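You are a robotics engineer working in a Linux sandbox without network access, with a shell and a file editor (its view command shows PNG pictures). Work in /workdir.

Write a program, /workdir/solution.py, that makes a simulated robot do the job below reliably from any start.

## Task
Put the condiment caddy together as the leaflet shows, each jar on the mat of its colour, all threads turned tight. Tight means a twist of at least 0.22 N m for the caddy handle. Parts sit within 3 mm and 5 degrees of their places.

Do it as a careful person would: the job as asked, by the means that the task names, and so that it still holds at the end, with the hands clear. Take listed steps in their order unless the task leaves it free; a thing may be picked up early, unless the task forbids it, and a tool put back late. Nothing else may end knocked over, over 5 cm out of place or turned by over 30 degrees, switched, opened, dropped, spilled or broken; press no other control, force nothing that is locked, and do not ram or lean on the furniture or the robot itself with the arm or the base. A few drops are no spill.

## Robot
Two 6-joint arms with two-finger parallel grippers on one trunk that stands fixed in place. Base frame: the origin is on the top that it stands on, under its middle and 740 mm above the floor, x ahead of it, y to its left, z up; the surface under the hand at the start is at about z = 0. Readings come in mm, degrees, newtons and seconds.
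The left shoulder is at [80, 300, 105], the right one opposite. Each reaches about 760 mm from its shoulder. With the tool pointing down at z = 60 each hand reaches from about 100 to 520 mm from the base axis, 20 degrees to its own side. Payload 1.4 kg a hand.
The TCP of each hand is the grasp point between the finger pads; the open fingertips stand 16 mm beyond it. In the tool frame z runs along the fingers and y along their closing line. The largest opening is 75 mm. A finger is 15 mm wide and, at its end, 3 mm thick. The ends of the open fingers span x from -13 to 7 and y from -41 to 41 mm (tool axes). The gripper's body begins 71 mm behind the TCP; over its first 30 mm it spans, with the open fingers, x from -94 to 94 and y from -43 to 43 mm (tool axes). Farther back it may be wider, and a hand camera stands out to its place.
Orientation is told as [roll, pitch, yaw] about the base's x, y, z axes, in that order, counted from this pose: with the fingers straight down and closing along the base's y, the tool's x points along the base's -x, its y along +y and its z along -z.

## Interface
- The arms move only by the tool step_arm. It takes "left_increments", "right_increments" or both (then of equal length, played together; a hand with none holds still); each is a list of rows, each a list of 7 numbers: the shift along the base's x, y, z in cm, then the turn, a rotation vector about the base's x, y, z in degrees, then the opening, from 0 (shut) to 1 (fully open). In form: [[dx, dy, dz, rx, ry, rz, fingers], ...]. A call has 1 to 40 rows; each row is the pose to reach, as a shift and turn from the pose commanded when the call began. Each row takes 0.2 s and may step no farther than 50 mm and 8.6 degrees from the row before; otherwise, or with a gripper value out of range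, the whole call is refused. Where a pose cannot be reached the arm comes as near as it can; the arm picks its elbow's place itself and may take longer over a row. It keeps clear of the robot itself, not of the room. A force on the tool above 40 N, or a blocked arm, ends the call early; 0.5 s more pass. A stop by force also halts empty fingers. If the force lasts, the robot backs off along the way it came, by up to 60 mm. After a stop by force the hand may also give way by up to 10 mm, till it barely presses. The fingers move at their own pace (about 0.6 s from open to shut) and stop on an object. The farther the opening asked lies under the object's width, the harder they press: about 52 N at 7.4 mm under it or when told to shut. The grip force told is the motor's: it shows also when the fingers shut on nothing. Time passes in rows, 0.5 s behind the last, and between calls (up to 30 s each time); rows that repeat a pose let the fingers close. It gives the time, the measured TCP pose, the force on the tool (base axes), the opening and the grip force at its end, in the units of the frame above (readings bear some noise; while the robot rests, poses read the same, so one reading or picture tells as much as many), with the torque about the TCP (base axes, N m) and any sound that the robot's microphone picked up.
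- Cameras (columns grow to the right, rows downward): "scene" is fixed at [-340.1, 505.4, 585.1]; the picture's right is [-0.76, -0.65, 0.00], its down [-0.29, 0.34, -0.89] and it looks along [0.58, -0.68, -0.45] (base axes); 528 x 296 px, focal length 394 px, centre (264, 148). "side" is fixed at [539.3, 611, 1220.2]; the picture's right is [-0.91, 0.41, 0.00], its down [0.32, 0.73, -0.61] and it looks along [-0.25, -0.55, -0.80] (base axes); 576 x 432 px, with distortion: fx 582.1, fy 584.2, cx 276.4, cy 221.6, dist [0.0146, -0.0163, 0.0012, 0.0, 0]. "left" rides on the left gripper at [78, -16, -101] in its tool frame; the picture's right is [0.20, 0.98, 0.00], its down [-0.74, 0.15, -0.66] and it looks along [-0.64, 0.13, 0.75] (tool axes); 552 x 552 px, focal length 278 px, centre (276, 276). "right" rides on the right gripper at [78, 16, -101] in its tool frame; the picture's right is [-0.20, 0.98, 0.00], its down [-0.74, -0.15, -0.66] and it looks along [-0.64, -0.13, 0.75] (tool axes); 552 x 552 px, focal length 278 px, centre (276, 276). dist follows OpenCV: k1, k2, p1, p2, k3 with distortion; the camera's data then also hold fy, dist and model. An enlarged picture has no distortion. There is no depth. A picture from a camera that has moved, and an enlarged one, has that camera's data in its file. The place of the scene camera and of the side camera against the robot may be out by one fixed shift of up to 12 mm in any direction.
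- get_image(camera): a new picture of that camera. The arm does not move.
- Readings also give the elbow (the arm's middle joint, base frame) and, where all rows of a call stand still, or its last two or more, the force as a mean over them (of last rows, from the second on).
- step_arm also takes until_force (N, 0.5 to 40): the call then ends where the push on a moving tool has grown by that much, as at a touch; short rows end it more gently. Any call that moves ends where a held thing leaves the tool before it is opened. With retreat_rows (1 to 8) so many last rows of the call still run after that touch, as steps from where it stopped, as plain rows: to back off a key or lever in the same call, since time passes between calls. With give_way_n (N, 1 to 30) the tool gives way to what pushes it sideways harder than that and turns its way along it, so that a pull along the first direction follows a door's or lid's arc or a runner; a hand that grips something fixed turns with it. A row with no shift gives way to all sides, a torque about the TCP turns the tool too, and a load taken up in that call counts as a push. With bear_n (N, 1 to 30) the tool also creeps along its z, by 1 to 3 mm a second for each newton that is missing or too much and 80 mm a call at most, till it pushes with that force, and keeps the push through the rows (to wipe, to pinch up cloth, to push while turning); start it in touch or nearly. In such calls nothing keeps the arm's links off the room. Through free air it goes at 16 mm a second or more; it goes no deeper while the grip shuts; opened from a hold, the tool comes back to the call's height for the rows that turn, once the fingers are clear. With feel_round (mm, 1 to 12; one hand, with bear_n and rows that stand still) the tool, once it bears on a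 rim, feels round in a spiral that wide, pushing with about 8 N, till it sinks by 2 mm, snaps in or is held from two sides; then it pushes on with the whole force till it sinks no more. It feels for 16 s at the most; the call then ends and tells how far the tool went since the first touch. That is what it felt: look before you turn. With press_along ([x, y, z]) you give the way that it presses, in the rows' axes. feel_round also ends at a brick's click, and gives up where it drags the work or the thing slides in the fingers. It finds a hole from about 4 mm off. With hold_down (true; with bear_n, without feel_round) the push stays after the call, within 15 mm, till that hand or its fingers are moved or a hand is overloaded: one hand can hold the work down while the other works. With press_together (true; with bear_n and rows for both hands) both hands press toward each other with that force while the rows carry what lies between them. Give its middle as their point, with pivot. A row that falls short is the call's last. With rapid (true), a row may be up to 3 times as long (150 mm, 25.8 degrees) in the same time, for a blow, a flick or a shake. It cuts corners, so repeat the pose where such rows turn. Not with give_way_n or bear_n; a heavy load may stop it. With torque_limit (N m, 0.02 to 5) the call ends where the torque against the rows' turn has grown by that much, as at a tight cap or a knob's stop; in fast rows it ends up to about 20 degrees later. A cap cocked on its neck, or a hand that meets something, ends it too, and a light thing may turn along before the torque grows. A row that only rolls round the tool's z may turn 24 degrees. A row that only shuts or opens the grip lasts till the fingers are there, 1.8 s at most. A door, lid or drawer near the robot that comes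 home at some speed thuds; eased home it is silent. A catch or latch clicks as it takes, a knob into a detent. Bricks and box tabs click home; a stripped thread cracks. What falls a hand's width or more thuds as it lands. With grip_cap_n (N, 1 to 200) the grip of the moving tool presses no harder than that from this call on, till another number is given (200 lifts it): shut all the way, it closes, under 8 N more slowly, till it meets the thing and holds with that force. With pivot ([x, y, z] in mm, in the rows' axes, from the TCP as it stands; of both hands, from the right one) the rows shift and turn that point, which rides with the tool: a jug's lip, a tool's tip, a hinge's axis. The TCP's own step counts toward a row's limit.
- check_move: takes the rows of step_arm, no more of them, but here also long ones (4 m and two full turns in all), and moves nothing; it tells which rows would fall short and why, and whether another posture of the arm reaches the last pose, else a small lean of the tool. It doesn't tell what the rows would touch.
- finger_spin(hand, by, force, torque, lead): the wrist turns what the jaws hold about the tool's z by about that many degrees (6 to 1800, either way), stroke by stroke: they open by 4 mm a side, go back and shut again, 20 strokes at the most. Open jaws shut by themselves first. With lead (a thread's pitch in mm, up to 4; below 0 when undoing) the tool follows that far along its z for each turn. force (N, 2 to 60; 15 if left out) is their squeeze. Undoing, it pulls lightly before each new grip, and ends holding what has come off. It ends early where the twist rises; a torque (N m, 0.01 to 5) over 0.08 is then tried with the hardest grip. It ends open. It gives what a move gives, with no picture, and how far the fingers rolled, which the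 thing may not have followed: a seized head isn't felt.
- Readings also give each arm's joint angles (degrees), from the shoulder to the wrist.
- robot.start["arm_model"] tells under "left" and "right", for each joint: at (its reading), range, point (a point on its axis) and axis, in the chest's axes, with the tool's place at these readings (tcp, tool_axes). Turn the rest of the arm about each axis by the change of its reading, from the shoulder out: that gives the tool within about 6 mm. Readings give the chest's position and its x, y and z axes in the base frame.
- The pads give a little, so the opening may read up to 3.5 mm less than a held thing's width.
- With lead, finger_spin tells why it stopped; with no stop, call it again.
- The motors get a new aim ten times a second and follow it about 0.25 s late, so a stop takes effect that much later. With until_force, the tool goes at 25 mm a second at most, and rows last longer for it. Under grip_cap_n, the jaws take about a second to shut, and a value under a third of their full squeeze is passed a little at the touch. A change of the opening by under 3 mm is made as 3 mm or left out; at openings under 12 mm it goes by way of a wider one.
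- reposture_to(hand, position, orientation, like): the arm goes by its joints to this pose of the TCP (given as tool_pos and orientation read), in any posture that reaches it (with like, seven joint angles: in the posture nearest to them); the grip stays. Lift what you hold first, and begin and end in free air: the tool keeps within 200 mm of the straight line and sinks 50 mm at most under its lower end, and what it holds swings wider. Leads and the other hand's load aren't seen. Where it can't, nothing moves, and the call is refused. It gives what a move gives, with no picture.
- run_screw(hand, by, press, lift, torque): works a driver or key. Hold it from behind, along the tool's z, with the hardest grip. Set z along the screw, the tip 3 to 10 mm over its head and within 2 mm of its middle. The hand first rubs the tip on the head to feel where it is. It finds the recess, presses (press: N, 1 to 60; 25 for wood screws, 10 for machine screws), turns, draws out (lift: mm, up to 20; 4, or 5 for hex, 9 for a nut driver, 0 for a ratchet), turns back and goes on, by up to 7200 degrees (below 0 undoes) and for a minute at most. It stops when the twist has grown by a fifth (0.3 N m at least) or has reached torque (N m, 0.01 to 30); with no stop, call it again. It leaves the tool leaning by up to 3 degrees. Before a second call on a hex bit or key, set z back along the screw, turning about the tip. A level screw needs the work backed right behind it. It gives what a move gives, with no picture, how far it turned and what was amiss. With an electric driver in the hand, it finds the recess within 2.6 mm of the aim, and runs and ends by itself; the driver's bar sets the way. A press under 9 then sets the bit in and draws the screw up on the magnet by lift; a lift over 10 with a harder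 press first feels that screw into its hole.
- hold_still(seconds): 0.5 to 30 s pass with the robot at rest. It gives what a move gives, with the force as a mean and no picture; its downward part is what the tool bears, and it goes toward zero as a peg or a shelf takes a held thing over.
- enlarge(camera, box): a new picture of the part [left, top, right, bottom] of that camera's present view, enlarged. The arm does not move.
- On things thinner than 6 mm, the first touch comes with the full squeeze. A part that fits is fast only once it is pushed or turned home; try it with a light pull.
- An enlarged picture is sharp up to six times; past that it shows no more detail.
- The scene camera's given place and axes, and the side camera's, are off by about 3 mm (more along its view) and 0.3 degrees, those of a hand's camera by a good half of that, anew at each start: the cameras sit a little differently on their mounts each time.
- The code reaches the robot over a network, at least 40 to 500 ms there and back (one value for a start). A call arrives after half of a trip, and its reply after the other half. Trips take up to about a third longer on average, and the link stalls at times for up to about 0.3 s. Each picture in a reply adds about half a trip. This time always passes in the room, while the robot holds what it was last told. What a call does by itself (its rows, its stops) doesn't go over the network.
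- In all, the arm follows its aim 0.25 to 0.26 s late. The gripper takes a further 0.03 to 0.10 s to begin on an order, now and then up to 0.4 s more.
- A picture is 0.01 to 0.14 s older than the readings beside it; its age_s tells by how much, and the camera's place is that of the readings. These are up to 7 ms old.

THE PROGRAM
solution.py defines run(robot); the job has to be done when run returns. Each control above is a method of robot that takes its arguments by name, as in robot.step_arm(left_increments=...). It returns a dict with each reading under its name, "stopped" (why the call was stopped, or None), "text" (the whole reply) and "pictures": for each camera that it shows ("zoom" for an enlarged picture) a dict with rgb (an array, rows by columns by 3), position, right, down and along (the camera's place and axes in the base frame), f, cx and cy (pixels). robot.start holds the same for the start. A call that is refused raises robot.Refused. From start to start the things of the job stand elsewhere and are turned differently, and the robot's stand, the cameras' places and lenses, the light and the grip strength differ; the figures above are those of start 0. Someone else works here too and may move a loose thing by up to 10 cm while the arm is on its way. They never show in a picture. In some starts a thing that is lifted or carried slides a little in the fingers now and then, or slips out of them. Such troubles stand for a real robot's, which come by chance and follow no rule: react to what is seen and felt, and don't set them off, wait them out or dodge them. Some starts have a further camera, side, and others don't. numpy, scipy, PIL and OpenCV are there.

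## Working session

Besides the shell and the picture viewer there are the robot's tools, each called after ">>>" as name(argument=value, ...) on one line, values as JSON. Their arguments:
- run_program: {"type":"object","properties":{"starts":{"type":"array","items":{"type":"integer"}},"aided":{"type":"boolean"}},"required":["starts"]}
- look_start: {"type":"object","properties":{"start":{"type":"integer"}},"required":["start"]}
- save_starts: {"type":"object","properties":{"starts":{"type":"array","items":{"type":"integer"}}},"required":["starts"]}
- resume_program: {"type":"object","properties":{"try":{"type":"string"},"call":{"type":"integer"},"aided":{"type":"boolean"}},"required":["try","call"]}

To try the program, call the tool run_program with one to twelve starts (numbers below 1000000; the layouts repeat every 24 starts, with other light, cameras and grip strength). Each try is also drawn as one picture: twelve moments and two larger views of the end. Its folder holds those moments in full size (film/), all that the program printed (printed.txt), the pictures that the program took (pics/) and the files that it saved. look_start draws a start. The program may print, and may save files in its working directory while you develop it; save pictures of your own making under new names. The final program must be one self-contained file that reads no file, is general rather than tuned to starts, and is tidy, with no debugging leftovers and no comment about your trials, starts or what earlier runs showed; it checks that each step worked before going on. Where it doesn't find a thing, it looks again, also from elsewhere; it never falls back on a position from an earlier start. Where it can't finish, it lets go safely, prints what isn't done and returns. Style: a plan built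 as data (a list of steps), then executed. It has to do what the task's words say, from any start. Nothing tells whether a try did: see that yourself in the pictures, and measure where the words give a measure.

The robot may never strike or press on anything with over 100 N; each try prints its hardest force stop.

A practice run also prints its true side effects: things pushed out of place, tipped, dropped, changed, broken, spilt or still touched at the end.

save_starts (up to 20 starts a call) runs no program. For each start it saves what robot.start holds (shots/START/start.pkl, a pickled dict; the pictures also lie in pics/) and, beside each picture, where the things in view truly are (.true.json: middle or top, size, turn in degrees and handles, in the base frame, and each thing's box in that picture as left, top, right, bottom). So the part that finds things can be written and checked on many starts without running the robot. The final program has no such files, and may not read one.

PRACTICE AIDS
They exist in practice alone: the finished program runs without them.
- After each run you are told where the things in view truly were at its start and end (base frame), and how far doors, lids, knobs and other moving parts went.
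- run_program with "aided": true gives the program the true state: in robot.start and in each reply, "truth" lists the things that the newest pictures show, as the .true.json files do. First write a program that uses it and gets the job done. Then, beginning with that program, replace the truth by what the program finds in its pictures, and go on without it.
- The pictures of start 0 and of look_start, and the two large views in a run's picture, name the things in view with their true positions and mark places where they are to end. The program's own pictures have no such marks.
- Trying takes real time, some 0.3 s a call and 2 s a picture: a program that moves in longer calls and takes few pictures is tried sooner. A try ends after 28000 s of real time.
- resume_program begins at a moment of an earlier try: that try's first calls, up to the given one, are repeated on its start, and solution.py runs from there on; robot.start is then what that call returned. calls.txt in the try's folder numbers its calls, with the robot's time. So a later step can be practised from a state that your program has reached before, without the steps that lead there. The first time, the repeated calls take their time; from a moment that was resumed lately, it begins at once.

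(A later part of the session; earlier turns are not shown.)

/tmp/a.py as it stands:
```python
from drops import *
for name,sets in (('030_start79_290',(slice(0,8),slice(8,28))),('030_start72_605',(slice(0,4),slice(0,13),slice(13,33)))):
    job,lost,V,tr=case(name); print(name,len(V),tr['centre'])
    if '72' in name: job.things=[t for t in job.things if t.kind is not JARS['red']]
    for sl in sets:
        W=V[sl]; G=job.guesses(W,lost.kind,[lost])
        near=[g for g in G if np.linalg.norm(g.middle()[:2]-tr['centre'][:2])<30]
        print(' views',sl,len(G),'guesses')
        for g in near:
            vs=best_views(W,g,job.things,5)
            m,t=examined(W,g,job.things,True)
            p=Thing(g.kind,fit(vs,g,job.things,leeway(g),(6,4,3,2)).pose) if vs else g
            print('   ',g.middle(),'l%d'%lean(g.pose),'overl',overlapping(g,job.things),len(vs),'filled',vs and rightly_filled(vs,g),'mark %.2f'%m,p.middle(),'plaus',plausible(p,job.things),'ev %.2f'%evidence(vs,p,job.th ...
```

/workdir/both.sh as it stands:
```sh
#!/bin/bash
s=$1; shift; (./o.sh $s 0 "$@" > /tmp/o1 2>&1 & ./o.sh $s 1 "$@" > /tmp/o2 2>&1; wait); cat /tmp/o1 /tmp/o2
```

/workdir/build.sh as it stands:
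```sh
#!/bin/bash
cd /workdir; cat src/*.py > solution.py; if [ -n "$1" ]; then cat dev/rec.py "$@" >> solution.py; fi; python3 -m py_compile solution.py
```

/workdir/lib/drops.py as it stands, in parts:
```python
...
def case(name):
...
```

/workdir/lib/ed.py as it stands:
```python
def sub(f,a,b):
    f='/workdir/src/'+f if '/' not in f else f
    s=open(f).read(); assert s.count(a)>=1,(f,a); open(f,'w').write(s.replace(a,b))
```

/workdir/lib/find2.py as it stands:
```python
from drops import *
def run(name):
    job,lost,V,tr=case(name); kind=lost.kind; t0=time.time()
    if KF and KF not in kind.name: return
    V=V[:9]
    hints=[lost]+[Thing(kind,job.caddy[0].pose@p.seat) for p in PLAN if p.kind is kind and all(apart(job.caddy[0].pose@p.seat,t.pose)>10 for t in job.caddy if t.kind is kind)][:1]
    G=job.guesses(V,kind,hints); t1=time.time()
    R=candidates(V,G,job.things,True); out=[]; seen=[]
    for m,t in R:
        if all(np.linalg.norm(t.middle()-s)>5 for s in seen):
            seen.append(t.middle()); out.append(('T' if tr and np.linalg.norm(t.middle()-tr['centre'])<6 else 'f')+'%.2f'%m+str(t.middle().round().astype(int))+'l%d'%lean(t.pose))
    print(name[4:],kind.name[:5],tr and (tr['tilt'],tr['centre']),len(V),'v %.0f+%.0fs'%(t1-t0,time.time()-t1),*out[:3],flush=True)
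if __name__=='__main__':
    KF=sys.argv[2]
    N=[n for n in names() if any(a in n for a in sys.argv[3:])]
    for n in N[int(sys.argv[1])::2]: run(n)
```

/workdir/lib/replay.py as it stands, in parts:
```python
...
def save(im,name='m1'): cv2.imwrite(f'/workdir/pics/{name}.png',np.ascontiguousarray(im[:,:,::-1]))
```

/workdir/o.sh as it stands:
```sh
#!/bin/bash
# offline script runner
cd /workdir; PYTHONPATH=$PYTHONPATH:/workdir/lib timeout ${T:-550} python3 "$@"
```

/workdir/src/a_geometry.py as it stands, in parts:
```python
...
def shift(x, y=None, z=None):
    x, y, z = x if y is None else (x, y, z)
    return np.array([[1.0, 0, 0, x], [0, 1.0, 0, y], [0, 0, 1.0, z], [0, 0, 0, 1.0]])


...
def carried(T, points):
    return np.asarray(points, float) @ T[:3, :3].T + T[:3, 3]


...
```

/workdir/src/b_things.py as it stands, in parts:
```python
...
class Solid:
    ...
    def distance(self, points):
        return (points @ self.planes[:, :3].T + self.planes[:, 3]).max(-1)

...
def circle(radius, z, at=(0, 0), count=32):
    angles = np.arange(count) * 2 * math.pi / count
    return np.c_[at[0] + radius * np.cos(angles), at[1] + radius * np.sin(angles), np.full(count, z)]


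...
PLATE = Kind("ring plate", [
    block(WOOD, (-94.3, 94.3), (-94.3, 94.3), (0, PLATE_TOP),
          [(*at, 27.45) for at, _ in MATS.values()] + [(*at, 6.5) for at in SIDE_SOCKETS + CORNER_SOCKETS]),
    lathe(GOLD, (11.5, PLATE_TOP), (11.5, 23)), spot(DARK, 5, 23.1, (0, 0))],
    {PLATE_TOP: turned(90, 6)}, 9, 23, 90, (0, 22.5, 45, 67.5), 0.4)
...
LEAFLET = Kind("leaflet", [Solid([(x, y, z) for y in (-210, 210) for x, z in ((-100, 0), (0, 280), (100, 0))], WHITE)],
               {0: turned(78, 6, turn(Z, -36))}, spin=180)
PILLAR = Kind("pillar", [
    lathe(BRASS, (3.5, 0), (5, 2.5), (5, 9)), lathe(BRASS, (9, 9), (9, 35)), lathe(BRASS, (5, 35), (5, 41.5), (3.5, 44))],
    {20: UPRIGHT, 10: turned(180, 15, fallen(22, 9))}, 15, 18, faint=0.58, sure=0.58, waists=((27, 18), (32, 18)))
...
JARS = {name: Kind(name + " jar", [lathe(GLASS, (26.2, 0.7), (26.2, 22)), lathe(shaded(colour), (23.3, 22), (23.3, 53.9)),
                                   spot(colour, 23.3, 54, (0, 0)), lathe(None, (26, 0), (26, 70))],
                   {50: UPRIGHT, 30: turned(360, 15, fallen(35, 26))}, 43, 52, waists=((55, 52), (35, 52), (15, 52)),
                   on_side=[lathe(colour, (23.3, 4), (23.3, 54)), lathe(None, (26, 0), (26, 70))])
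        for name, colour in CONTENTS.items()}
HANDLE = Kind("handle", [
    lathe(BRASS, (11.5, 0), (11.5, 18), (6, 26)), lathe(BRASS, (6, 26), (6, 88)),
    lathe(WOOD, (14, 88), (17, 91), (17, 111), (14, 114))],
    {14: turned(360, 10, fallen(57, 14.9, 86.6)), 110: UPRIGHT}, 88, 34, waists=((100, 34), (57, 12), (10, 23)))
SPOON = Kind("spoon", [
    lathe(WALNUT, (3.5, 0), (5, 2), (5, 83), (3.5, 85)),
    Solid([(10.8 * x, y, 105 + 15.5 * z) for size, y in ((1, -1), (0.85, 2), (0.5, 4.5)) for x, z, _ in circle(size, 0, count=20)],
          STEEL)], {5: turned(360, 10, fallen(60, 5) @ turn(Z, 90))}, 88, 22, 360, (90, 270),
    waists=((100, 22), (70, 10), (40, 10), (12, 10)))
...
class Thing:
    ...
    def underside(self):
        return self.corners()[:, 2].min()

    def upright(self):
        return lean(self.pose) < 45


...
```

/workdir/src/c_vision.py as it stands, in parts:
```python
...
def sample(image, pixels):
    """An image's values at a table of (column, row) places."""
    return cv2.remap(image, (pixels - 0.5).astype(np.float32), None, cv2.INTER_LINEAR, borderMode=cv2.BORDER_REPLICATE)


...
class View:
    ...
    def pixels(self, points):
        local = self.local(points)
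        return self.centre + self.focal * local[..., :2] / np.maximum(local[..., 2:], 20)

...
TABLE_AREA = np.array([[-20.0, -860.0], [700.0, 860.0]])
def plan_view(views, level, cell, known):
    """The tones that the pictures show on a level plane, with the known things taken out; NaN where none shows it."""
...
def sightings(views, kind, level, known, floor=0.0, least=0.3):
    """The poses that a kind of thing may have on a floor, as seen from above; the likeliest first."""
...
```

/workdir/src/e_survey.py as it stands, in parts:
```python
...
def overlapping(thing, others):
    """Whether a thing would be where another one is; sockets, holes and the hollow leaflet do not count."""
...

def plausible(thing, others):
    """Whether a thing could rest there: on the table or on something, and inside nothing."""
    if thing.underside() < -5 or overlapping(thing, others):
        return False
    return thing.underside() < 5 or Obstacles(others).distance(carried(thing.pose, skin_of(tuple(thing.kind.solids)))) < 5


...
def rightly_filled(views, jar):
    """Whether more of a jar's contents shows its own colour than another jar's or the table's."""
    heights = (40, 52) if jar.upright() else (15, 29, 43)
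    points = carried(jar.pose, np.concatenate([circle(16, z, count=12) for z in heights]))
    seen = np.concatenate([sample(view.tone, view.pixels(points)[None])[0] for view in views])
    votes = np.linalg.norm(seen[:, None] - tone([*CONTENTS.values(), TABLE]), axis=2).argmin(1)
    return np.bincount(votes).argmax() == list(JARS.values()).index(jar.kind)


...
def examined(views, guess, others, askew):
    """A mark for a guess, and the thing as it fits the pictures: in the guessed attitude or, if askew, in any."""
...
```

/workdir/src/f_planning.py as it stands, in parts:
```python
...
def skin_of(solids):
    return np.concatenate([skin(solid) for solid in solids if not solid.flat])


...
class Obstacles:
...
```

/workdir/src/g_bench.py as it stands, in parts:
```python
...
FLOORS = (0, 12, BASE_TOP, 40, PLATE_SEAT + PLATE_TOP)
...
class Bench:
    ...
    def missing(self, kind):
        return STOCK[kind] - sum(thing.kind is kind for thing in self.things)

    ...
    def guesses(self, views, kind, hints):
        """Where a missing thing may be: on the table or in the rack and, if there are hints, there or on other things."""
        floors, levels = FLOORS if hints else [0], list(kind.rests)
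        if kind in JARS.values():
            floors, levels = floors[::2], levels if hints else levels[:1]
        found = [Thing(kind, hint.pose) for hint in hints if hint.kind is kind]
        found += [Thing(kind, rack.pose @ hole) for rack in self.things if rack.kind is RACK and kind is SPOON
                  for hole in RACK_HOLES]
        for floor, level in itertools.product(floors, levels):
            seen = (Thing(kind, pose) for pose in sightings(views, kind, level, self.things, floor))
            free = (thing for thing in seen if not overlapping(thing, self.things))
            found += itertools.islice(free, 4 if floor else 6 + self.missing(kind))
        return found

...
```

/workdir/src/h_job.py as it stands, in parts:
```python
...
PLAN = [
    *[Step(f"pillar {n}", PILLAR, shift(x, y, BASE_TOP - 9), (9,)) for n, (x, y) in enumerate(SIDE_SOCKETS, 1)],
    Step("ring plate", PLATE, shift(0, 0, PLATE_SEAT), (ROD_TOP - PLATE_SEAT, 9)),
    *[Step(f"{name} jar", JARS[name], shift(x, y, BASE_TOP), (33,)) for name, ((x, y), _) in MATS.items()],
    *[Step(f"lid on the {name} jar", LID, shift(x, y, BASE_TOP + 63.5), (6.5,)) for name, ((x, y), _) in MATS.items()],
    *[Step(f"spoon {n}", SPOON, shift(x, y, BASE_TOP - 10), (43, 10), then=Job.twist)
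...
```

```bash
cd /workdir; cat > /tmp/e.py <<'E'
from ed import sub
sub('src/e_survey.py','''    """Whether more of a jar's contents shows its own colour than another jar's or the table's."""
    heights = (40, 52) if jar.upright() else (15, 29, 43)
    points = carried(jar.pose, np.concatenate([circle(16, z, count=12) for z in heights]))
    seen = np.concatenate([sample(view.tone, view.pixels(points)[None])[0] for view in views])
    votes = ''','''    """Whether more of a jar's contents, glints aside, shows its own colour than another jar's or the table's."""
    heights = (40, 52) if jar.upright() else (15, 29, 43)
    points = carried(jar.pose, np.concatenate([circle(16, z, count=12) for z in heights]))
    seen = np.concatenate([sample(view.tone, view.pixels(points)[None])[0] for view in views])
    seen = seen if jar.upright() else seen[seen[:, 0] <= np.median(seen[:, 0])]
    votes = ''')
sub('src/e_survey.py','''def plausible(thing, others):
    """Whether a thing could rest there: on the table or on something, and inside nothing."""
    if thing.underside() < -5 or overlapping(thing, others):
        return False
    return thing.underside() < 5 or Obstacles(others).distance(carried(thing.pose, skin_of(tuple(thing.kind.solids)))) < 5
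''','''def plausible(thing, others, gap=5):
    """Whether a thing could rest there, but for a gap: on the table or on something, and inside nothing."""
    if thing.underside() < -gap or overlapping(thing, others):
        return False
    points = carried(thing.pose, skin_of(tuple(thing.kind.solids)))
    return thing.underside() < gap or Obstacles([each for each in others if each.kind is not LEAFLET]).distance(points) < gap
''')
sub('src/g_bench.py','''            free = (thing for thing in seen if not overlapping(thing, self.things))
''','''            free = (thing for thing in seen if plausible(thing, self.things, 13))
''')
E
./o.sh /tmp/e.py; ./both.sh lib/find2.py "" 030 | cut -c1-170
```

```text
start72_1010 spoon (8, [408.0, -468.0, 69.0]) 9 v 5+118s T0.44[ 410 -467   69]l5 f0.34[ 444 -184   18]l101
start72_251 green None 7 v 3+11s f0.46[ 275 -223   57]l0 f0.42[ 274 -223   87]l0 f0.33[ 274 -224   93]l0
start72_605 white (0, [389.0, -285.0, 92.0]) 9 v 4+19s
start72_845 lid (0, [270.0, 86.0, 15.0]) 9 v 5+57s T0.75[271  88  19]l0 f0.31[ 480 -246   22]l26 f0.28[ 468 -399   16]l29
start73_1226 spoon (0, [404.0, -348.0, 69.0]) 9 v 4+113s T0.62[ 403 -348   69]l0
start73_209 green None 9 v 3+10s
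start73_697 red j (0, [401.0, -108.0, 57.0]) 7 v 3+9s T0.54[ 402 -108   57]l0
start74_299 brown (180, [409.0, 457.0, 35.0]) 9 v 3+11s f0.30[418 463  36]l0 f0.26[420 464  26]l89
start74_726 lid (0, [271.0, 200.0, 100.0]) 7 v 5+67s T0.73[270 201 105]l0 f0.29[272 199  82]l167 f0.28[264 193  73]l127
start72_164 pilla (1, [235.0, -268.0, 86.0]) 9 v 7+69s f0.58[149 -91  19]l3 f0.39[157 -83  11]l115 f0.37[ 204 -466   30]l27
start72_304 red j (90, [127.0, -476.0, 26.0]) 9 v 4+13s T0.58[ 127 -475   26]l89 f0.31[ 125 -483   26]l90
start72_82 pilla (0, [379.0, -313.0, 44.0]) 7 v 6+48s f0.74[ 381 -314   38]l0 T0.74[ 380 -314   44]l0 f0.37[ 400 -266   35]l0
start72_907 lid (43, [439.0, -314.0, 24.0]) 7 v 4+69s f0.70[ 434 -315   19]l41 f0.27[ 445 -306   38]l126 f0.26[  79 -352   15]l139
start73_162 ring  (23, [437.0, 10.0, 59.0]) 7 v 3+96s f0.70[434   8  52]l22
start73_647 brown (0, [309.0, 15.0, 92.0]) 7 v 3+5s T0.61[312  11  91]l0 f0.28[318   3  82]l89
start73_734 white (0, [283.0, 180.0, 35.0]) 9 v 3+15s T0.68[284 180  35]l0 f0.30[288 185  26]l90 f0.26[294 180  27]l90
start74_644 red j (0, [274.0, 137.0, 92.0]) 7 v 3+13s T0.52[275 137  92]l0
start74_783 spoon (7, [406.0, -26.0, 69.0]) 9 v 4+87s T0.61[407 -29  67]l5
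start75_263 red j (0, [432.0, -84.0, 35.0]) 9 v 3+12s T0.60[432 -84  35]l0 f0.44[439 -84  35]l0
```

```bash
cd /workdir; cat > /tmp/b.py <<'E'
from drops import *
job,lost,V,tr=case('030_start72_605'); job.things=[t for t in job.things if t.kind is not JARS['red']]
W=V[:4]; k=lost.kind
for i,p in enumerate(itertools.islice(sightings(W,k,50,job.things,55),12)):
    t=Thing(k,p); print(p[:3,3],plausible(t,job.things,13))
pl=plan_view(W,105,3.0,job.things); im=np.nan_to_num(pl[...,0],nan=0); im=np.clip((im-0.9)*500,0,255).astype(np.uint8)
x,y=((np.array([389,-285])-TABLE_AREA[0])/3).astype(int)
im=cv2.resize(im[x-60:x+60,y-60:y+60],None,fx=5,fy=5,interpolation=0); save(np.dstack([im]*3))
g=Thing(k,shift(389,-285,55)); print(examined(W,g,job.things,True)[0])
E
./o.sh /tmp/b.py; ./o.sh /tmp/a.py | grep -B1 "filled True" | head
```

```text
[ 436. -356.   55.] True
[ 433. -209.   55.] True
[ 433. -323.   55.] True
[ 442. -464.   55.] True
[ 415. -182.   55.] True
[ 433. -251.   55.] True
[ 433. -293.   55.] True
[ 370. -290.   55.] True
[ 436. -386.   55.] True
[ 394. -284.   55.] True
[ 436. -440.   55.] True
[ 442. -491.   55.] True
0.557311967361805
    [ 205. -470.   35.] l0 overl False 5 filled False mark 0.00 [ 211.  -474.5   34.7] plaus True ev 0.13
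    [ 232. -470.   26.] l90 overl False 5 filled True mark 0.30 [ 230.1 -477.4   26.6] plaus True ev 0.37
    [ 226. -497.   26.] l90 overl False 4 filled True mark 0.17 [ 226.9 -490.5   26. ] plaus True ev 0.21
--
    [ 208. -491.   35.] l0 overl False 5 filled False mark 0.00 [ 211.4 -486.8   34.9] plaus True ev 0.09
    [ 220. -476.   26.] l90 overl False 5 filled True mark 0.54 [ 220.5 -476.2   24.9] plaus True ev 0.68
    [ 247. -479.   26.] l90 overl False 5 filled True mark 0.27 [ 241.5 -476.3   24.9] plaus True ev 0.33
    [ 229. -503.   26.] l90 overl False 5 filled True mark 0.12 [ 225.1 -504.6   25.6] plaus True ev 0.15
    [ 235. -452.   26.] l90 overl False 5 filled True mark 0.16 [ 227.5 -461.9   26.2] plaus True ev 0.20
--
```

View /workdir/pics/m1.png

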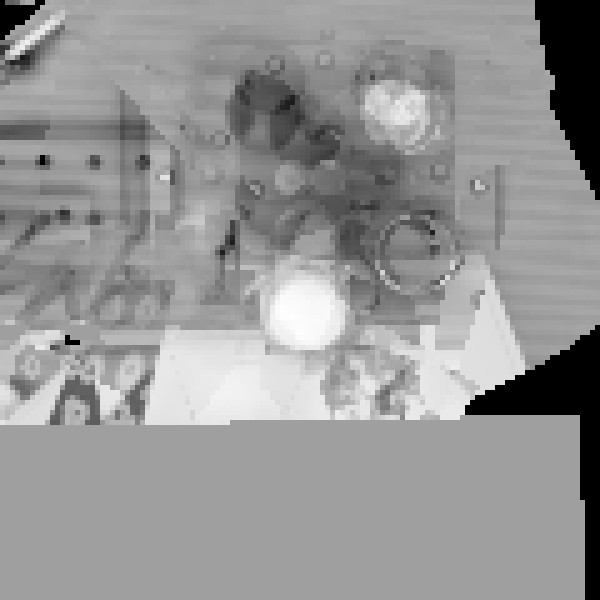

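```bash
cd /workdir; cat > /tmp/e.py <<'E'
from ed import sub
sub('src/g_bench.py','''        floors, levels = FLOORS if hints else [0], list(kind.rests)
        if kind in JARS.values():
            floors, levels = floors[::2], levels if hints else levels[:1]
''','''        floors, levels, count = FLOORS if hints else [0], list(kind.rests), 4
        if kind in JARS.values():
            floors, levels, count = floors[::2], levels if hints else levels[:1], 12
''')
sub('src/g_bench.py','''itertools.islice(free, 4 if floor else 6 + self.missing(kind))''','''itertools.islice(free, count if floor else 6 + self.missing(kind))''')
E
./o.sh /tmp/e.py; ./both.sh lib/find2.py jar 72_605 79_290 77_313 83_402 79_577 74_644 28_280 73_209 | cut -c1-170; ./both.sh lib/stock.py
```

```text
start28_280 brown (90, [356.0, 345.0, 26.0]) 9 v 3+24s T0.54[356 347  26]l89 T0.48[354 342  26]l89 f0.25[358 354  26]l90
start73_209 green None 9 v 3+14s
start77_313 white (2, [419.0, -30.0, 89.0]) 9 v 5+34s f0.60[420 -61  37]l0 f0.28[428 -55  27]l90
start79_577 white (0, [251.0, -269.0, 57.0]) 9 v 6+24s T0.50[ 251 -269   57]l0
start72_605 white (0, [389.0, -285.0, 92.0]) 9 v 3+27s T0.56[ 390 -285   93]l0
start74_644 red j (0, [274.0, 137.0, 92.0]) 7 v 3+19s T0.52[275 137  92]l0
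start79_290 red j (90, [223.0, -475.0, 26.0]) 9 v 4+13s f0.30[ 230 -477   27]l90
start83_402 white (0, [298.0, -233.0, 57.0]) 7 v 3+28s T0.45[ 299 -233   58]l0 f0.29[ 298 -233   96]l1 f0.28[ 448 -402   57]l0
025_start0 18s gre 41(34)|bro 53|red 46|whi 59
026_start26 20s gre 60|bro 49|red 54|whi 65
025_start4 16s gre 56(26)|bro 58(52)|red 51|whi 59
025_start6 16s gre 55|bro 41|red 53|whi 57
025_start8 18s gre 57|bro 57|red 48(40)|whi 62
025_start10 19s gre 56|bro 63|red 45|whi 64
026_start25 19s gre 54(44)|bro 51|red 47|whi 61
026_start27 18s gre 52|bro 50(27)|red 52(28)|whi 66
025_start5 18s gre 43|bro 42|red 41|whi 57
029_start55 16s gre 49|bro 48|red 45|whi 50
029_start57 17s gre 58|bro 47|red 50|whi 52(46)
025_start11 19s gre 49(49)|bro 60|red 46(28)|whi 55
```

```bash
cd /workdir; cat > /tmp/s2.py <<'E'
PLAN[:]=[p for p in PLAN if p.kind in (PILLAR,PLATE,SPOON,HANDLE)]
SEED=5
CHANCE=lambda step: 0.0 if step.kind in (PILLAR,PLATE) else 0.75
E
./build.sh dev/stress.py /tmp/s2.py
```

```text
(no output)
```

>>> run_program(starts=[96,99,101,106], aided=true)

```text
start 96: the program ran to its end; ended at 1921 s after 608 calls; force stops 0; side effects: none; picture: runs/031_start96/film.png
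truly, at the start (base frame, mm): caddy base middle [318.0, -266.0, 42.0], turned 1.0 degrees; ring plate middle [491.0, 63.0, 12.0], turned -71.0 degrees; brass pillar middle [187.0, -257.0, 22.0], turned -134.0 degrees; condiment spoon middle [404.0, -420.0, 69.0], turned -90.0 degrees; chilli flake jar middle [110.0, -533.0, 35.0], turned 102.0 degrees; jar lid middle [369.0, -741.0, 15.0], turned 48.0 degrees; brass pillar middle [241.0, -418.0, 22.0], turned 95.0 degrees; condiment spoon middle [404.0, -462.0, 69.0], turned -90.0 degrees; sugar jar middle [168.0, 82.0, 35.0], turned -160.0 degrees; jar lid middle [207.0, 249.0, 15.0], turned 147.0 degrees; brass pillar middle [313.0, -404.0, 22.0], turned -60.0 degrees; condiment spoon middle [404.0, -504.0, 69.0], turned -90.0 degrees; fish sauce jar middle [257.0, -71.0, 35.0], turned -120.0 degrees; jar lid middle [269.0, 87.0, 15.0], turned -106.0 degrees; brass pillar middle [381.0, -667.0, 22.0], turned 85.0 degrees; condiment spoon middle [404.0, -546.0, 69.0], turned -90.0 degrees
truly, at the end (base frame, mm): caddy base middle [318.0, -266.0, 42.0], turned 1.0 degrees; ring plate middle [318.0, -266.0, 60.0], turned -89.0 degrees; brass pillar middle [319.0, -349.0, 35.0], turned -133.0 degrees; condiment spoon middle [399.0, -182.0, 72.0], turned 2.0 degrees; chilli flake jar middle [110.0, -533.0, 35.0], turned 102.0 degrees; jar lid middle [369.0, -741.0, 15.0], turned 48.0 degrees; brass pillar middle [399.0, -265.0, 35.0], turned 126.0 degrees; condiment spoon middle [433.0, -254.0, 5.0], turned -176.0 degrees; sugar jar middle [168.0, 82.0, 35.0], turned -160.0 degrees; jar lid middle [207.0, 249.0, 15.0], turned 147.0 degrees; brass pillar middle [235.0, -268.0, 35.0], turned -59.0 degrees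; condiment spoon middle [401.0, -347.0, 72.0], turned 177.0 degrees; fish sauce jar middle [257.0, -71.0, 35.0], turned -120.0 degrees; jar lid middle [269.0, 87.0, 15.0], turned -106.0 degrees; brass pillar middle [317.0, -184.0, 35.0], turned 176.0 degrees; condiment spoon middle [199.0, -241.0, 5.0], turned 177.0 degrees
[409] FAILED spoon 3
[607] FAILED spoon 4
[608] END real 3895 calls 990 cpu 2325 sim 1921

start 99: the program ran to its end; ended at 2040 s after 672 calls; force stops 0; side effects: none; picture: runs/031_start99/film.png
truly, at the start (base frame, mm): caddy base middle [221.0, 4.0, 42.0], turned 79.0 degrees; ring plate middle [483.0, 298.0, 12.0], turned -124.0 degrees; brass pillar middle [366.0, -30.0, 22.0], turned -130.0 degrees; condiment spoon middle [404.0, -220.0, 69.0], turned -90.0 degrees; chilli flake jar middle [431.0, -85.0, 35.0], turned -60.0 degrees; jar lid middle [393.0, -494.0, 15.0], turned 39.0 degrees; brass pillar middle [462.0, -11.0, 22.0], turned -177.0 degrees; condiment spoon middle [404.0, -262.0, 69.0], turned -90.0 degrees; sugar jar middle [294.0, 313.0, 35.0], turned -125.0 degrees; jar lid middle [393.0, 80.0, 15.0], turned 106.0 degrees; brass pillar middle [448.0, -398.0, 22.0], turned 173.0 degrees; condiment spoon middle [404.0, -304.0, 69.0], turned -90.0 degrees; fish sauce jar middle [179.0, 227.0, 35.0], turned -143.0 degrees; jar lid middle [235.0, 405.0, 15.0], turned -52.0 degrees; brass pillar middle [306.0, -451.0, 22.0], turned 180.0 degrees; condiment spoon middle [404.0, -346.0, 69.0], turned -90.0 degrees
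truly, at the end (base frame, mm): caddy base middle [221.0, 4.0, 42.0], turned 79.0 degrees; ring plate middle [220.0, 4.0, 60.0], turned 170.0 degrees; brass pillar middle [236.0, 85.0, 35.0], turned -96.0 degrees; condiment spoon middle [331.0, -19.0, 5.0], turned -10.0 degrees; chilli flake jar middle [431.0, -85.0, 35.0], turned -60.0 degrees; jar lid middle [420.0, 179.0, 15.0], turned 158.0 degrees; brass pillar middle [206.0, -76.0, 35.0], turned 158.0 degrees; condiment spoon middle [317.0, 69.0, 72.0], turned 79.0 degrees; sugar jar middle [294.0, 313.0, 35.0], turned -125.0 degrees; jar lid middle [420.0, 269.0, 15.0], turned 166.0 degrees; brass pillar middle [301.0, -12.0, 35.0], turned -137.0 degrees; condiment spoon middle [155.0, 99.0, 72.0], turned 81.0 degrees; fish sauce jar middle [179.0, 227.0, 35.0], turned -143.0 degrees; jar lid middle [235.0, 405.0, 15.0], turned -52.0 degrees; brass pillar middle [140.0, 19.0, 35.0], turned -70.0 degrees; condiment spoon middle [441.0, -278.0, 5.0], turned 4.0 degrees
[507] FAILED spoon 3
[671] FAILED spoon 4
[672] END real 2957 calls 1114 cpu 1295 sim 2039

start 101: the program ran to its end; ended at 1725 s after 659 calls; force stops 0; side effects: none; picture: runs/031_start101/film.png
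truly, at the start (base frame, mm): caddy base middle [301.0, -276.0, 42.0], turned -87.0 degrees; ring plate middle [449.0, 111.0, 12.0], turned 82.0 degrees; brass pillar middle [469.0, -688.0, 22.0], turned -81.0 degrees; condiment spoon middle [406.0, -437.0, 69.0], turned -71.0 degrees; chilli flake jar middle [203.0, -761.0, 35.0], turned -120.0 degrees; jar lid middle [369.0, -740.0, 15.0], turned -53.0 degrees; brass pillar middle [337.0, -476.0, 22.0], turned -153.0 degrees; condiment spoon middle [420.0, -477.0, 69.0], turned -71.0 degrees; sugar jar middle [355.0, -100.0, 35.0], turned -34.0 degrees; jar lid middle [134.0, 218.0, 15.0], turned -81.0 degrees; brass pillar middle [306.0, -550.0, 22.0], turned -126.0 degrees; condiment spoon middle [434.0, -516.0, 69.0], turned -71.0 degrees; fish sauce jar middle [114.0, 38.0, 35.0], turned -103.0 degrees; jar lid middle [228.0, 7.0, 15.0], turned 15.0 degrees; brass pillar middle [178.0, -620.0, 22.0], turned -116.0 degrees; condiment spoon middle [448.0, -556.0, 69.0], turned -71.0 degrees
truly, at the end (base frame, mm): caddy base middle [301.0, -276.0, 42.0], turned -87.0 degrees; ring plate middle [302.0, -277.0, 59.0], turned 4.0 degrees; brass pillar middle [220.0, -281.0, 35.0], turned -63.0 degrees; condiment spoon middle [216.0, -199.0, 72.0], turned -88.0 degrees; chilli flake jar middle [203.0, -761.0, 35.0], turned -120.0 degrees; jar lid middle [369.0, -740.0, 15.0], turned -53.0 degrees; brass pillar middle [297.0, -195.0, 35.0], turned -149.0 degrees; condiment spoon middle [388.0, -353.0, 72.0], turned -85.0 degrees; sugar jar middle [355.0, -100.0, 35.0], turned -34.0 degrees; jar lid middle [134.0, 218.0, 15.0], turned -81.0 degrees; brass pillar middle [306.0, -358.0, 35.0], turned -93.0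 degrees; condiment spoon middle [227.0, -364.0, 72.0], turned -81.0 degrees; fish sauce jar middle [114.0, 38.0, 35.0], turned -103.0 degrees; jar lid middle [228.0, 7.0, 15.0], turned 15.0 degrees; brass pillar middle [383.0, -271.0, 35.0], turned -38.0 degrees; condiment spoon middle [379.0, -190.0, 72.0], turned -78.0 degrees
[659] END real 2702 calls 1056 cpu 1092 sim 1725

start 106: the program ran to its end; ended at 1392 s after 568 calls; force stops 0; side effects: none; picture: runs/031_start106/film.png
truly, at the start (base frame, mm): caddy base middle [342.0, -190.0, 42.0], turned -86.0 degrees; ring plate middle [443.0, 170.0, 12.0], turned -163.0 degrees; brass pillar middle [253.0, -659.0, 22.0], turned -76.0 degrees; condiment spoon middle [404.0, -420.0, 69.0], turned -90.0 degrees; chilli flake jar middle [238.0, -561.0, 35.0], turned -47.0 degrees; jar lid middle [499.0, -673.0, 15.0], turned -61.0 degrees; brass pillar middle [447.0, -461.0, 22.0], turned 115.0 degrees; condiment spoon middle [404.0, -462.0, 69.0], turned -90.0 degrees; sugar jar middle [150.0, 45.0, 35.0], turned 97.0 degrees; jar lid middle [144.0, 210.0, 15.0], turned -122.0 degrees; brass pillar middle [322.0, -532.0, 22.0], turned -126.0 degrees; condiment spoon middle [404.0, -504.0, 69.0], turned -90.0 degrees; fish sauce jar middle [76.0, -115.0, 35.0], turned 177.0 degrees; jar lid middle [160.0, -40.0, 15.0], turned 112.0 degrees; brass pillar middle [342.0, -641.0, 22.0], turned -27.0 degrees; condiment spoon middle [404.0, -546.0, 69.0], turned -90.0 degrees
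truly, at the end (base frame, mm): caddy base middle [342.0, -190.0, 42.0], turned -86.0 degrees; ring plate middle [342.0, -189.0, 60.0], turned -175.0 degrees; brass pillar middle [348.0, -271.0, 35.0], turned -11.0 degrees; condiment spoon middle [433.0, -261.0, 72.0], turned -98.0 degrees; chilli flake jar middle [238.0, -561.0, 35.0], turned -47.0 degrees; jar lid middle [499.0, -673.0, 15.0], turned -61.0 degrees; brass pillar middle [424.0, -184.0, 35.0], turned 137.0 degrees; condiment spoon middle [266.0, -277.0, 72.0], turned -91.0 degrees; sugar jar middle [150.0, 45.0, 35.0], turned 97.0 degrees; jar lid middle [144.0, 210.0, 15.0], turned -122.0 degrees; brass pillar middle [336.0, -107.0, 35.0], turned -92.0 degrees; condiment spoon middle [334.0, -428.0, 6.0], turned -50.0 degrees; fish sauce jar middle [76.0, -115.0, 35.0], turned 177.0 degrees; jar lid middle [160.0, -40.0, 15.0], turned 112.0 degrees; brass pillar middle [260.0, -196.0, 35.0], turned 99.0 degrees; condiment spoon middle [441.0, -599.0, 5.0], turned 163.0 degrees
[492] FAILED spoon 3
[544] FAILED spoon 4
[568] END real 2180 calls 803 cpu 867 sim 1392
```

```bash
cd /workdir; for s in 96 99 101 106; do echo "=== $s"; grep "DROPPED\|LANDED\|TROUBLE\|FAILED\|CARRY [sh]\|END\|  + " runs/031_start$s/log.txt | awk -F'[][]' '$2>150' | cut -c1-150 | uniq -f1; done
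```

```text
=== 96
[170] CARRY spoon 1  r 6.2 [ 404. -462.] [379.  26.  10.   1.] [357.  -3.  10.  -0.] 
[181] DROPPED spoon from [ 447.8 -283.6  146.6] rel base [130. -21.] w0
[181] LANDED condiment spoon [433.0, -254.0, 5.0] rel [115.   9.   5.] tilt 90
[181] TROUBLE dropped
[204]    + spoon [ 431.4 -253.4    5. ] -177 90 err [-1.6  0.6 -0. ] tilt 90 yaw -1
[204] CARRY spoon 1  r 1.1 [ 403. -419.] [363.  19.  10.   0.] [358.  27.  10.  -0.] 
[227] CARRY spoon 2  r 6.0 [ 403. -505.] [398.  31.  10.  -0.] [343.  -7.  10.  -0.] 
[244] DROPPED spoon from [ 404.6 -348.2   59.8] rel base [ 85. -82.] w0
[244] LANDED condiment spoon [402.0, -347.0, 72.0] rel [ 82. -81.  72.] tilt 1
[244] TROUBLE dropped
[259]    + spoon [ 401.4 -346.8   71.9] 84 1 err [-0.6  0.2 -0.1] tilt 1 yaw -176
[259] CARRY spoon 2  r 3.8 [ 401. -348.] [344.   2.   9.  -1.] [344.  24.  10.   0.] 
[271] CARRY spoon 3  r 1.5 [ 404. -546.] [421.  36.  10.   0.] [208.  -3.  10.  -0.] 
[282] DROPPED spoon from [ 235.9 -185.    89.1] rel base [-81.  82.] w0
[282] LANDED sugar jar [168.0, 82.0, 35.0] rel [-146.  350.   36.] tilt 0
[282] LANDED condiment spoon [199.0, -241.0, 5.0] rel [-119.   27.    5.] tilt 90
[282] TROUBLE dropped
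[297]    + spoon [ 197.  -240.7    4.9] -3 90 err [-2.   0.3 -0.1] tilt 90 yaw 180
[297] TROUBLE no hand can bring a spoon to its place
[325]    + spoon [ 431.5 -253.5    5.1] -177 90 err [-1.5  0.5  0.1] tilt 90 yaw -1
[325]    + spoon [ 196.6 -240.3    7.2] -3 89 err [-2.4  0.7  2.2] tilt 90 yaw -180
[325] TROUBLE no hand can bring a spoon to its place
[353]    + spoon [ 196.6 -240.5    7.4] -3 89 err [-2.4  0.5  2.4] tilt 90 yaw 180
[353]    + spoon [ 431.2 -254.1    5.8] -177 90 err [-1.8 -0.1  0.8] tilt 90 yaw -1
[353] TROUBLE no hand can bring a spoon to its place
[381]    + spoon [ 196.5 -240.6    7.4] -3 89 err [-2.5  0.4  2.4] tilt 90 yaw 180
[381]    + spoon [ 431.9 -253.7    5.9] -175 93 err [-1.1  0.3  0.9] tilt 90 yaw 1
[381] TROUBLE no hand can bring a spoon to its place
[409]    + spoon [ 196.6 -240.6    7. ] -3 89 err [-2.4  0.4  2. ] tilt 90 yaw 180
[409]    + spoon [ 431.4 -253.7    5.9] -177 90 err [-1.6  0.3  0.9] tilt 90 yaw -1
[409] TROUBLE no hand can bring a spoon to its place
[409] TROUBLE spoon 3 has been tried too often
[409] FAILED spoon 3
[410] CARRY spoon 4 AWAY handle r 10.4 [ 215. -471.] [333.  -2. -15.  12.] [571.   6.  71.   0.] spot [420. 150.]
[427] TROUBLE no hand can bring a spoon to its place
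[463]    + spoon [ 196.5 -240.6    7.5] -3 89 err [-2.5  0.4  2.5] tilt 90 yaw -180
[463]    + spoon [ 432.3 -253.7    4.7] -176 92 err [-0.7  0.3 -0.3] tilt 90 yaw 0
[463] TROUBLE no hand can bring a spoon to its place
[499]    + spoon [ 196.3 -240.4    7.4] -3 89 err [-2.7  0.6  2.4] tilt 90 yaw 180
[499]    + spoon [ 432.2 -253.6    4.7] -176 92 err [-0.8  0.4 -0.3] tilt 90 yaw 0
[499] TROUBLE no hand can bring a spoon to its place
[535]    + spoon [ 431.7 -253.4    6.2] -176 91 err [-1.3  0.6  1.2] tilt 90 yaw -0
[535]    + spoon [ 196.4 -240.5    7.5] -3 89 err [-2.6  0.5  2.5] tilt 90 yaw 180
[535] TROUBLE no hand can bring a spoon to its place
[571]    + spoon [ 431.6 -253.5    6.6] -177 91 err [-1.4  0.5  1.6] tilt 90 yaw -1
[571]    + spoon [ 196.3 -240.4    7.9] -3 89 err [-2.7  0.6  2.9] tilt 90 yaw -180
[571] TROUBLE no hand can bring a spoon to its place
[607]    + spoon [ 196.6 -240.3    7.3] -3 89 err [-2.4  0.7  2.3] tilt 90 yaw -180
[607]    + spoon [ 431.7 -253.8    5.6] -177 92 err [-1.3  0.2  0.6] tilt 90 yaw -1
[607] TROUBLE spoon 4 has been tried too often
[607] FAILED spoon 4
[608] END real 3895 calls 990 cpu 2325 sim 1921
=== 99
[174] CARRY spoon 1  r 4.7 [ 404. -221.] [350. -14.  20.  -2.] [409.   3.  20.   0.] 
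[187] DROPPED spoon from [339.1 -43.  108.9] rel base [ -26. -125.] w0
[187] LANDED condiment spoon [383.0, -27.0, 5.0] rel [  -2. -166.    5.] tilt 90
[187] TROUBLE dropped
[212]    + spoon [385.1 -27.4   5.8] 172 88 err [ 2.1 -0.4  0.8] tilt 90 yaw -180
[212] CARRY spoon 1  r 7.5 [ 403. -304.] [341.   1.  20.  -0.] [408.  33.  20.  -0.] 
[239] CARRY spoon 2  r 1.5 [ 403. -262.] [343.  -6.  20.   0.] [446.  -6.  20.   0.] 
[265] CARRY spoon 3  r 0.3 [ 404. -346.] [347.   8.   0.  -1.] [246.   5.   0.   0.] 
[276] DROPPED spoon from [183.9 -49.8 108.7] rel base [-59.  26.] w0
[276] LANDED condiment spoon [250.0, -182.0, 5.0] rel [-178.  -63.    6.] tilt 90
[276] TROUBLE dropped
[297]    + spoon [ 250.3 -184.     4.1] -80 91 err [ 0.3 -2.  -0.9] tilt 90 yaw 0
[297] CARRY spoon 3  l 10.5 [374. -86.] [432. 123. -30.   0.] [624.   4.  58.  -0.] spot [ 356. -262.]
[307] TROUBLE the left arm was stopped: stopped in row 6 (left hand): the held thing left the tool; the commanded pose is now the measured one
[331]    + spoon [333.2 -18.2   3.4] 170 89 err [ 2.2  0.8 -1.6] tilt 90 yaw -180
[331] CARRY spoon 3  l 8.2 [ 309. -171.] [ 529. -106.  -20.    0.] [316.   6. -19.   0.] spot [361. 318.]
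[350] CARRY spoon 3  l 10.9 [360. 319.] [401.   5. -10.  -0.] [623.  23.  80.  -0.] spot [ 356. -263.]
[406] TROUBLE the left arm was stopped: stopped in row 6 (left hand): the held thing left the tool; the commanded pose is now the measured one
[431]    + spoon [ 497.1 -389.9    8. ] 66 89 err [-0.9 -1.9  3. ] tilt 90 yaw 180
[431] CARRY spoon 3 AWAY lid l 0.6 [394.  81.] [399. -27.  -0.   0.] [361.   5.   0.   0.] spot [420. 270.]
[453] CARRY spoon 3 AWAY lid r 0.4 [ 394. -496.] [387.   0.   0.  -0.] [216.  -4.   0.   0.] spot [ 240. -180.]
[471] TROUBLE no hand can bring a spoon to its place
[507]    + spoon [ 497.5 -390.3    6.8] 66 89 err [-0.5 -2.3  1.8] tilt 90 yaw 180
[507]    + spoon [332.7 -18.9   5. ] 170 87 err [1.7 0.1 0. ] tilt 90 yaw -180
[507] TROUBLE spoon 3 has been tried too often
[507] FAILED spoon 3
[508] CARRY spoon 4  r 2.9 [ 443. -365.] [398. -14.  15.   0.] [487.   3.  14.   0.] spot [275. 125.]
[520] DROPPED spoon from [ 470.8 -153.2  279.3] rel base [-108. -274.] w0
[520] LANDED condiment spoon [441.0, -278.0, 5.0] rel [-239. -267.    7.] tilt 90
[520] TROUBLE dropped
[549]    + spoon [ 443.6 -279.4    4.4] 4 90 err [ 2.6 -1.4 -0.6] tilt 90 yaw 0
[549] CARRY spoon 4 AWAY lid l 1.8 [ 241. -179.] [510.  -6.  20.  -0.] [377.   3.  20.   0.] spot [420. 180.]
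[567] CARRY spoon 4 AWAY handle r 8.7 [ 306. -208.] [181.  48.  40.  -0.] [ 152. -100.  -46.    0.] spot [ 210. -270.]
[587] TROUBLE no hand can bring a spoon to its place
[615]    + spoon [ 443.3 -279.     5.6] 4 89 err [ 2.3 -1.   0.6] tilt 90 yaw 0
[615]    + spoon [332.7 -19.2   5.7] 170 87 err [ 1.7 -0.2  0.7] tilt 90 yaw -180
[615] TROUBLE no hand can bring a spoon to its place
[643]    + spoon [ 443.4 -279.     5.5] 4 89 err [ 2.4 -1.   0.5] tilt 90 yaw 0
[643]    + spoon [332.5 -19.4   5.9] 170 87 err [ 1.5 -0.4  0.9] tilt 90 yaw -180
[643] TROUBLE no hand can bring a spoon to its place
[671]    + spoon [ 443.1 -279.     5.9] 4 89 err [ 2.1 -1.   0.9] tilt 90 yaw 0
[671]    + spoon [332.7 -19.1   5.7] 171 87 err [ 1.7 -0.1  0.7] tilt 90 yaw -179
[671] TROUBLE no hand can bring a spoon to its place
[671] TROUBLE spoon 4 has been tried too often
[671] FAILED spoon 4
[672] END real 2957 calls 1114 cpu 1295 sim 2039
=== 101
[168] CARRY spoon 1  r 5.8 [ 406. -438.] [371.  41.  10.  -0.] [331.  -3.  10.   0.] 
[180] DROPPED spoon from [ 400.5 -354.6  104.5] rel base [83. 94.] w0
[180] LANDED condiment spoon [316.0, -416.0, 5.0] rel [140.   7.   5.] tilt 90
[180] TROUBLE dropped
[195]    + spoon [ 316.5 -417.4    6.6] -83 92 err [ 0.5 -1.4  1.6] tilt 90 yaw 0
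[195] CARRY spoon 1  r 7.4 [ 420. -477.] [400.  46.  19.   0.] [330.  28.  20.   0.] 
[214] CARRY spoon 2  r 7.8 [ 434. -517.] [432.  50.  20.   0.] [174. -21.  20.   1.] 
[229] DROPPED spoon from [ 225.1 -363.6   67.4] rel base [ 82. -82.] w0
[229] LANDED condiment spoon [226.0, -366.0, 72.0] rel [ 85. -81.  73.] tilt 5
[229] TROUBLE dropped
[244]    + spoon [ 228.3 -367.5   70.9] -150 5 err [ 2.3 -1.5 -1.1] tilt 5 yaw -8
[244] CARRY spoon 2  r 1.2 [ 225. -363.] [182. -38.   5.  -0.] [175.   9.  10.   0.] 
[254] CARRY spoon 3  r 3.9 [ 449. -555.] [463.  53.  30.   0.] [334.  -1.  30.   0.] 
[271] DROPPED spoon from [ 380.4 -189.9   58.2] rel base [-82.  83.] w0
[271] LANDED condiment spoon [379.0, -191.0, 72.0] rel [-81.  82.  72.] tilt 0
[271] TROUBLE dropped
[286]    + spoon [ 379.6 -191.4   72.4] -87 1 err [ 0.6 -0.4  0.4] tilt 0 yaw -9
[334]    + red jar [ 204.5 -762.3   36.2] 0 0 err [ 1.5 -1.3  1.2] tilt 0
[334] CARRY spoon 3  r 0.9 [ 380. -189.] [337. -16.  10.  -0.] [336.  14.  10.   0.] 
[343] CARRY spoon 4  r 3.2 [ 376. -409.] [271.  32.  20.  -0.] [497.   6.  18.  -0.] spot [456. 108.]
[354] DROPPED spoon from [511.6 -51.3 207.3] rel base [-214.  222.] w0
[354] LANDED condiment spoon [464.0, -159.0, 5.0] rel [-109.  167.    5.] tilt 90
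[354] TROUBLE dropped
[377]    + spoon [ 467.5 -158.9    5.3] 4 89 err [3.5 0.1 0.3] tilt 90 yaw 1
[377] CARRY spoon 4  r 10.0 [461. -99.] [420.  81.  40.  -0.] [ 335. -100.  -49.    0.] spot [ 361. -453.]
[385] TROUBLE the grip on the spoon failed
[408]    + spoon [ 469.4 -160.     6.2] 2 90 err [ 1.4 -1.   1.2] tilt 90 yaw 0
[408] CARRY spoon 4  r 12.8 [ 466. -100.] [ 421. -101.  -15.   -0.] [390.  11.  76.   0.] spot [ 390. -532.]
[413] TROUBLE the fingers do not get round the spoon
[436]    + spoon [ 458.1 -244.6    6. ] 2 90 err [ 2.1 -0.6  1. ] tilt 90 yaw -1
[436] CARRY spoon 4  r 11.0 [ 454. -184.] [399. -89. -30.  -0.] [389.  21.  60.  -0.] spot [ 420. -478.]
[457] TROUBLE no hand can bring a spoon to its place
[479]    + spoon [ 427.9 -478.5   69.3] -2 7 err [2.9 0.5 0.3] tilt 6 yaw 4
[479] CARRY spoon 4  r 8.0 [ 419. -477.] [411. -67.  38.  -6.] [396.   1.  40.  -0.] spot [ 421. -476.]
[498] CARRY spoon 4  r 1.1 [ 420. -477.] [402.   1.   9.   0.] [183.   0.  10.   0.] 
[521] CARRY handle  r 6.2 [ 511. -547.] [516. -63.  20.  12.] [460.  -4.  16.  -3.] spot [375.  24.]
[535] DROPPED handle from [ 361.2 -173.4  209.4] rel base [-100.   66.] w0
[535] TROUBLE dropped
[558]    + handle [ 413.1 -237.2   48.5] 172 133 
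[558] CARRY handle  r 4.3 [ 371. -248.] [358.   1.  -5.  -0.] [556.   2.  38.  -0.] spot [360. 101.]
[578] CARRY handle  l 8.0 [362.  96.] [380.  73. -35.   0.] [423.  -4.  55.   0.] spot [390.  30.]
[596] CARRY handle  r 3.0 [391.  28.] [462.   0.  30.   0.] [239.  -2.  30.   0.] 
[659] END real 2702 calls 1056 cpu 1092 sim 1725
=== 106
[180] CARRY spoon 1  r 5.0 [ 403. -419.] [362.  19.  10.   0.] [368.  -2.  10.  -0.] 
[200] CARRY spoon 2  r 5.7 [ 402. -503.] [396.  31.  10.  -0.] [204.  -2.  10.   0.] 
[211] DROPPED spoon from [ 355.9 -343.4  148.1] rel base [153.   5.] w0
[211] LANDED condiment spoon [324.0, -385.0, 5.0] rel [193. -29.   3.] tilt 90
[211] TROUBLE dropped
[234]    + spoon [ 322.9 -385.6    7.6] -69 91 err [-1.1 -0.6  2.6] tilt 90 yaw 180
[282]    + green jar [ 264.3 -726.4   37.7] 0 0 
[282] CARRY spoon 2  r 1.2 [ 402. -462.] [377.  25.  10.  -0.] [204.  27.  10.  -0.] 
[302] CARRY spoon 3  r 2.0 [ 402. -545.] [418.  36.  20.  -0.] [405.   5.  20.  -0.] 
[313] DROPPED spoon from [ 443.3 -474.2  105.6] rel base [289.  85.] w0
[313] LANDED condiment spoon [425.0, -563.0, 73.0] rel [376.  61.  72.] tilt 30
[313] TROUBLE dropped
[390] CARRY spoon 3  r 23.0 [ 379. -363.] [244.  44.  15.   0.] [330. 117. -76.   0.] spot [ 354. -462.]
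[406] TROUBLE the right arm refused a move: row 1 steps farther than a row can; nothing moved
[458]    + spoon [ 436.9 -600.     5. ] -17 90 err [-4.1 -1.  -0. ] tilt 90 yaw 180
[458]    + spoon [ 401.1 -410.4   69. ] 104 6 err [-1.9  3.6  0. ] tilt 7 yaw 2
[458] CARRY spoon 3  r 2.6 [ 401. -418.] [356.  32.  18.  -5.] [406. -26.  20.   0.] 
[469] TROUBLE the ring plate is not where it should be
[472] TROUBLE the rack is not where it should be
[492] TROUBLE spoon 3 has been tried too often
[492] FAILED spoon 3
[496] TROUBLE the rack is not where it should be
[504] CARRY spoon 4  r 4.1 [ 456. -543.] [468. 106.  10.  -0.] [469. -20.  10.  -0.] spot [384.  57.]
[504] TROUBLE the right arm finds no clear way
[508] TROUBLE the rack is not where it should be
[544] TROUBLE spoon 4 has been tried too often
[544] FAILED spoon 4
[548] TROUBLE the rack is not where it should be
[568] END real 2180 calls 803 cpu 867 sim 1392
```

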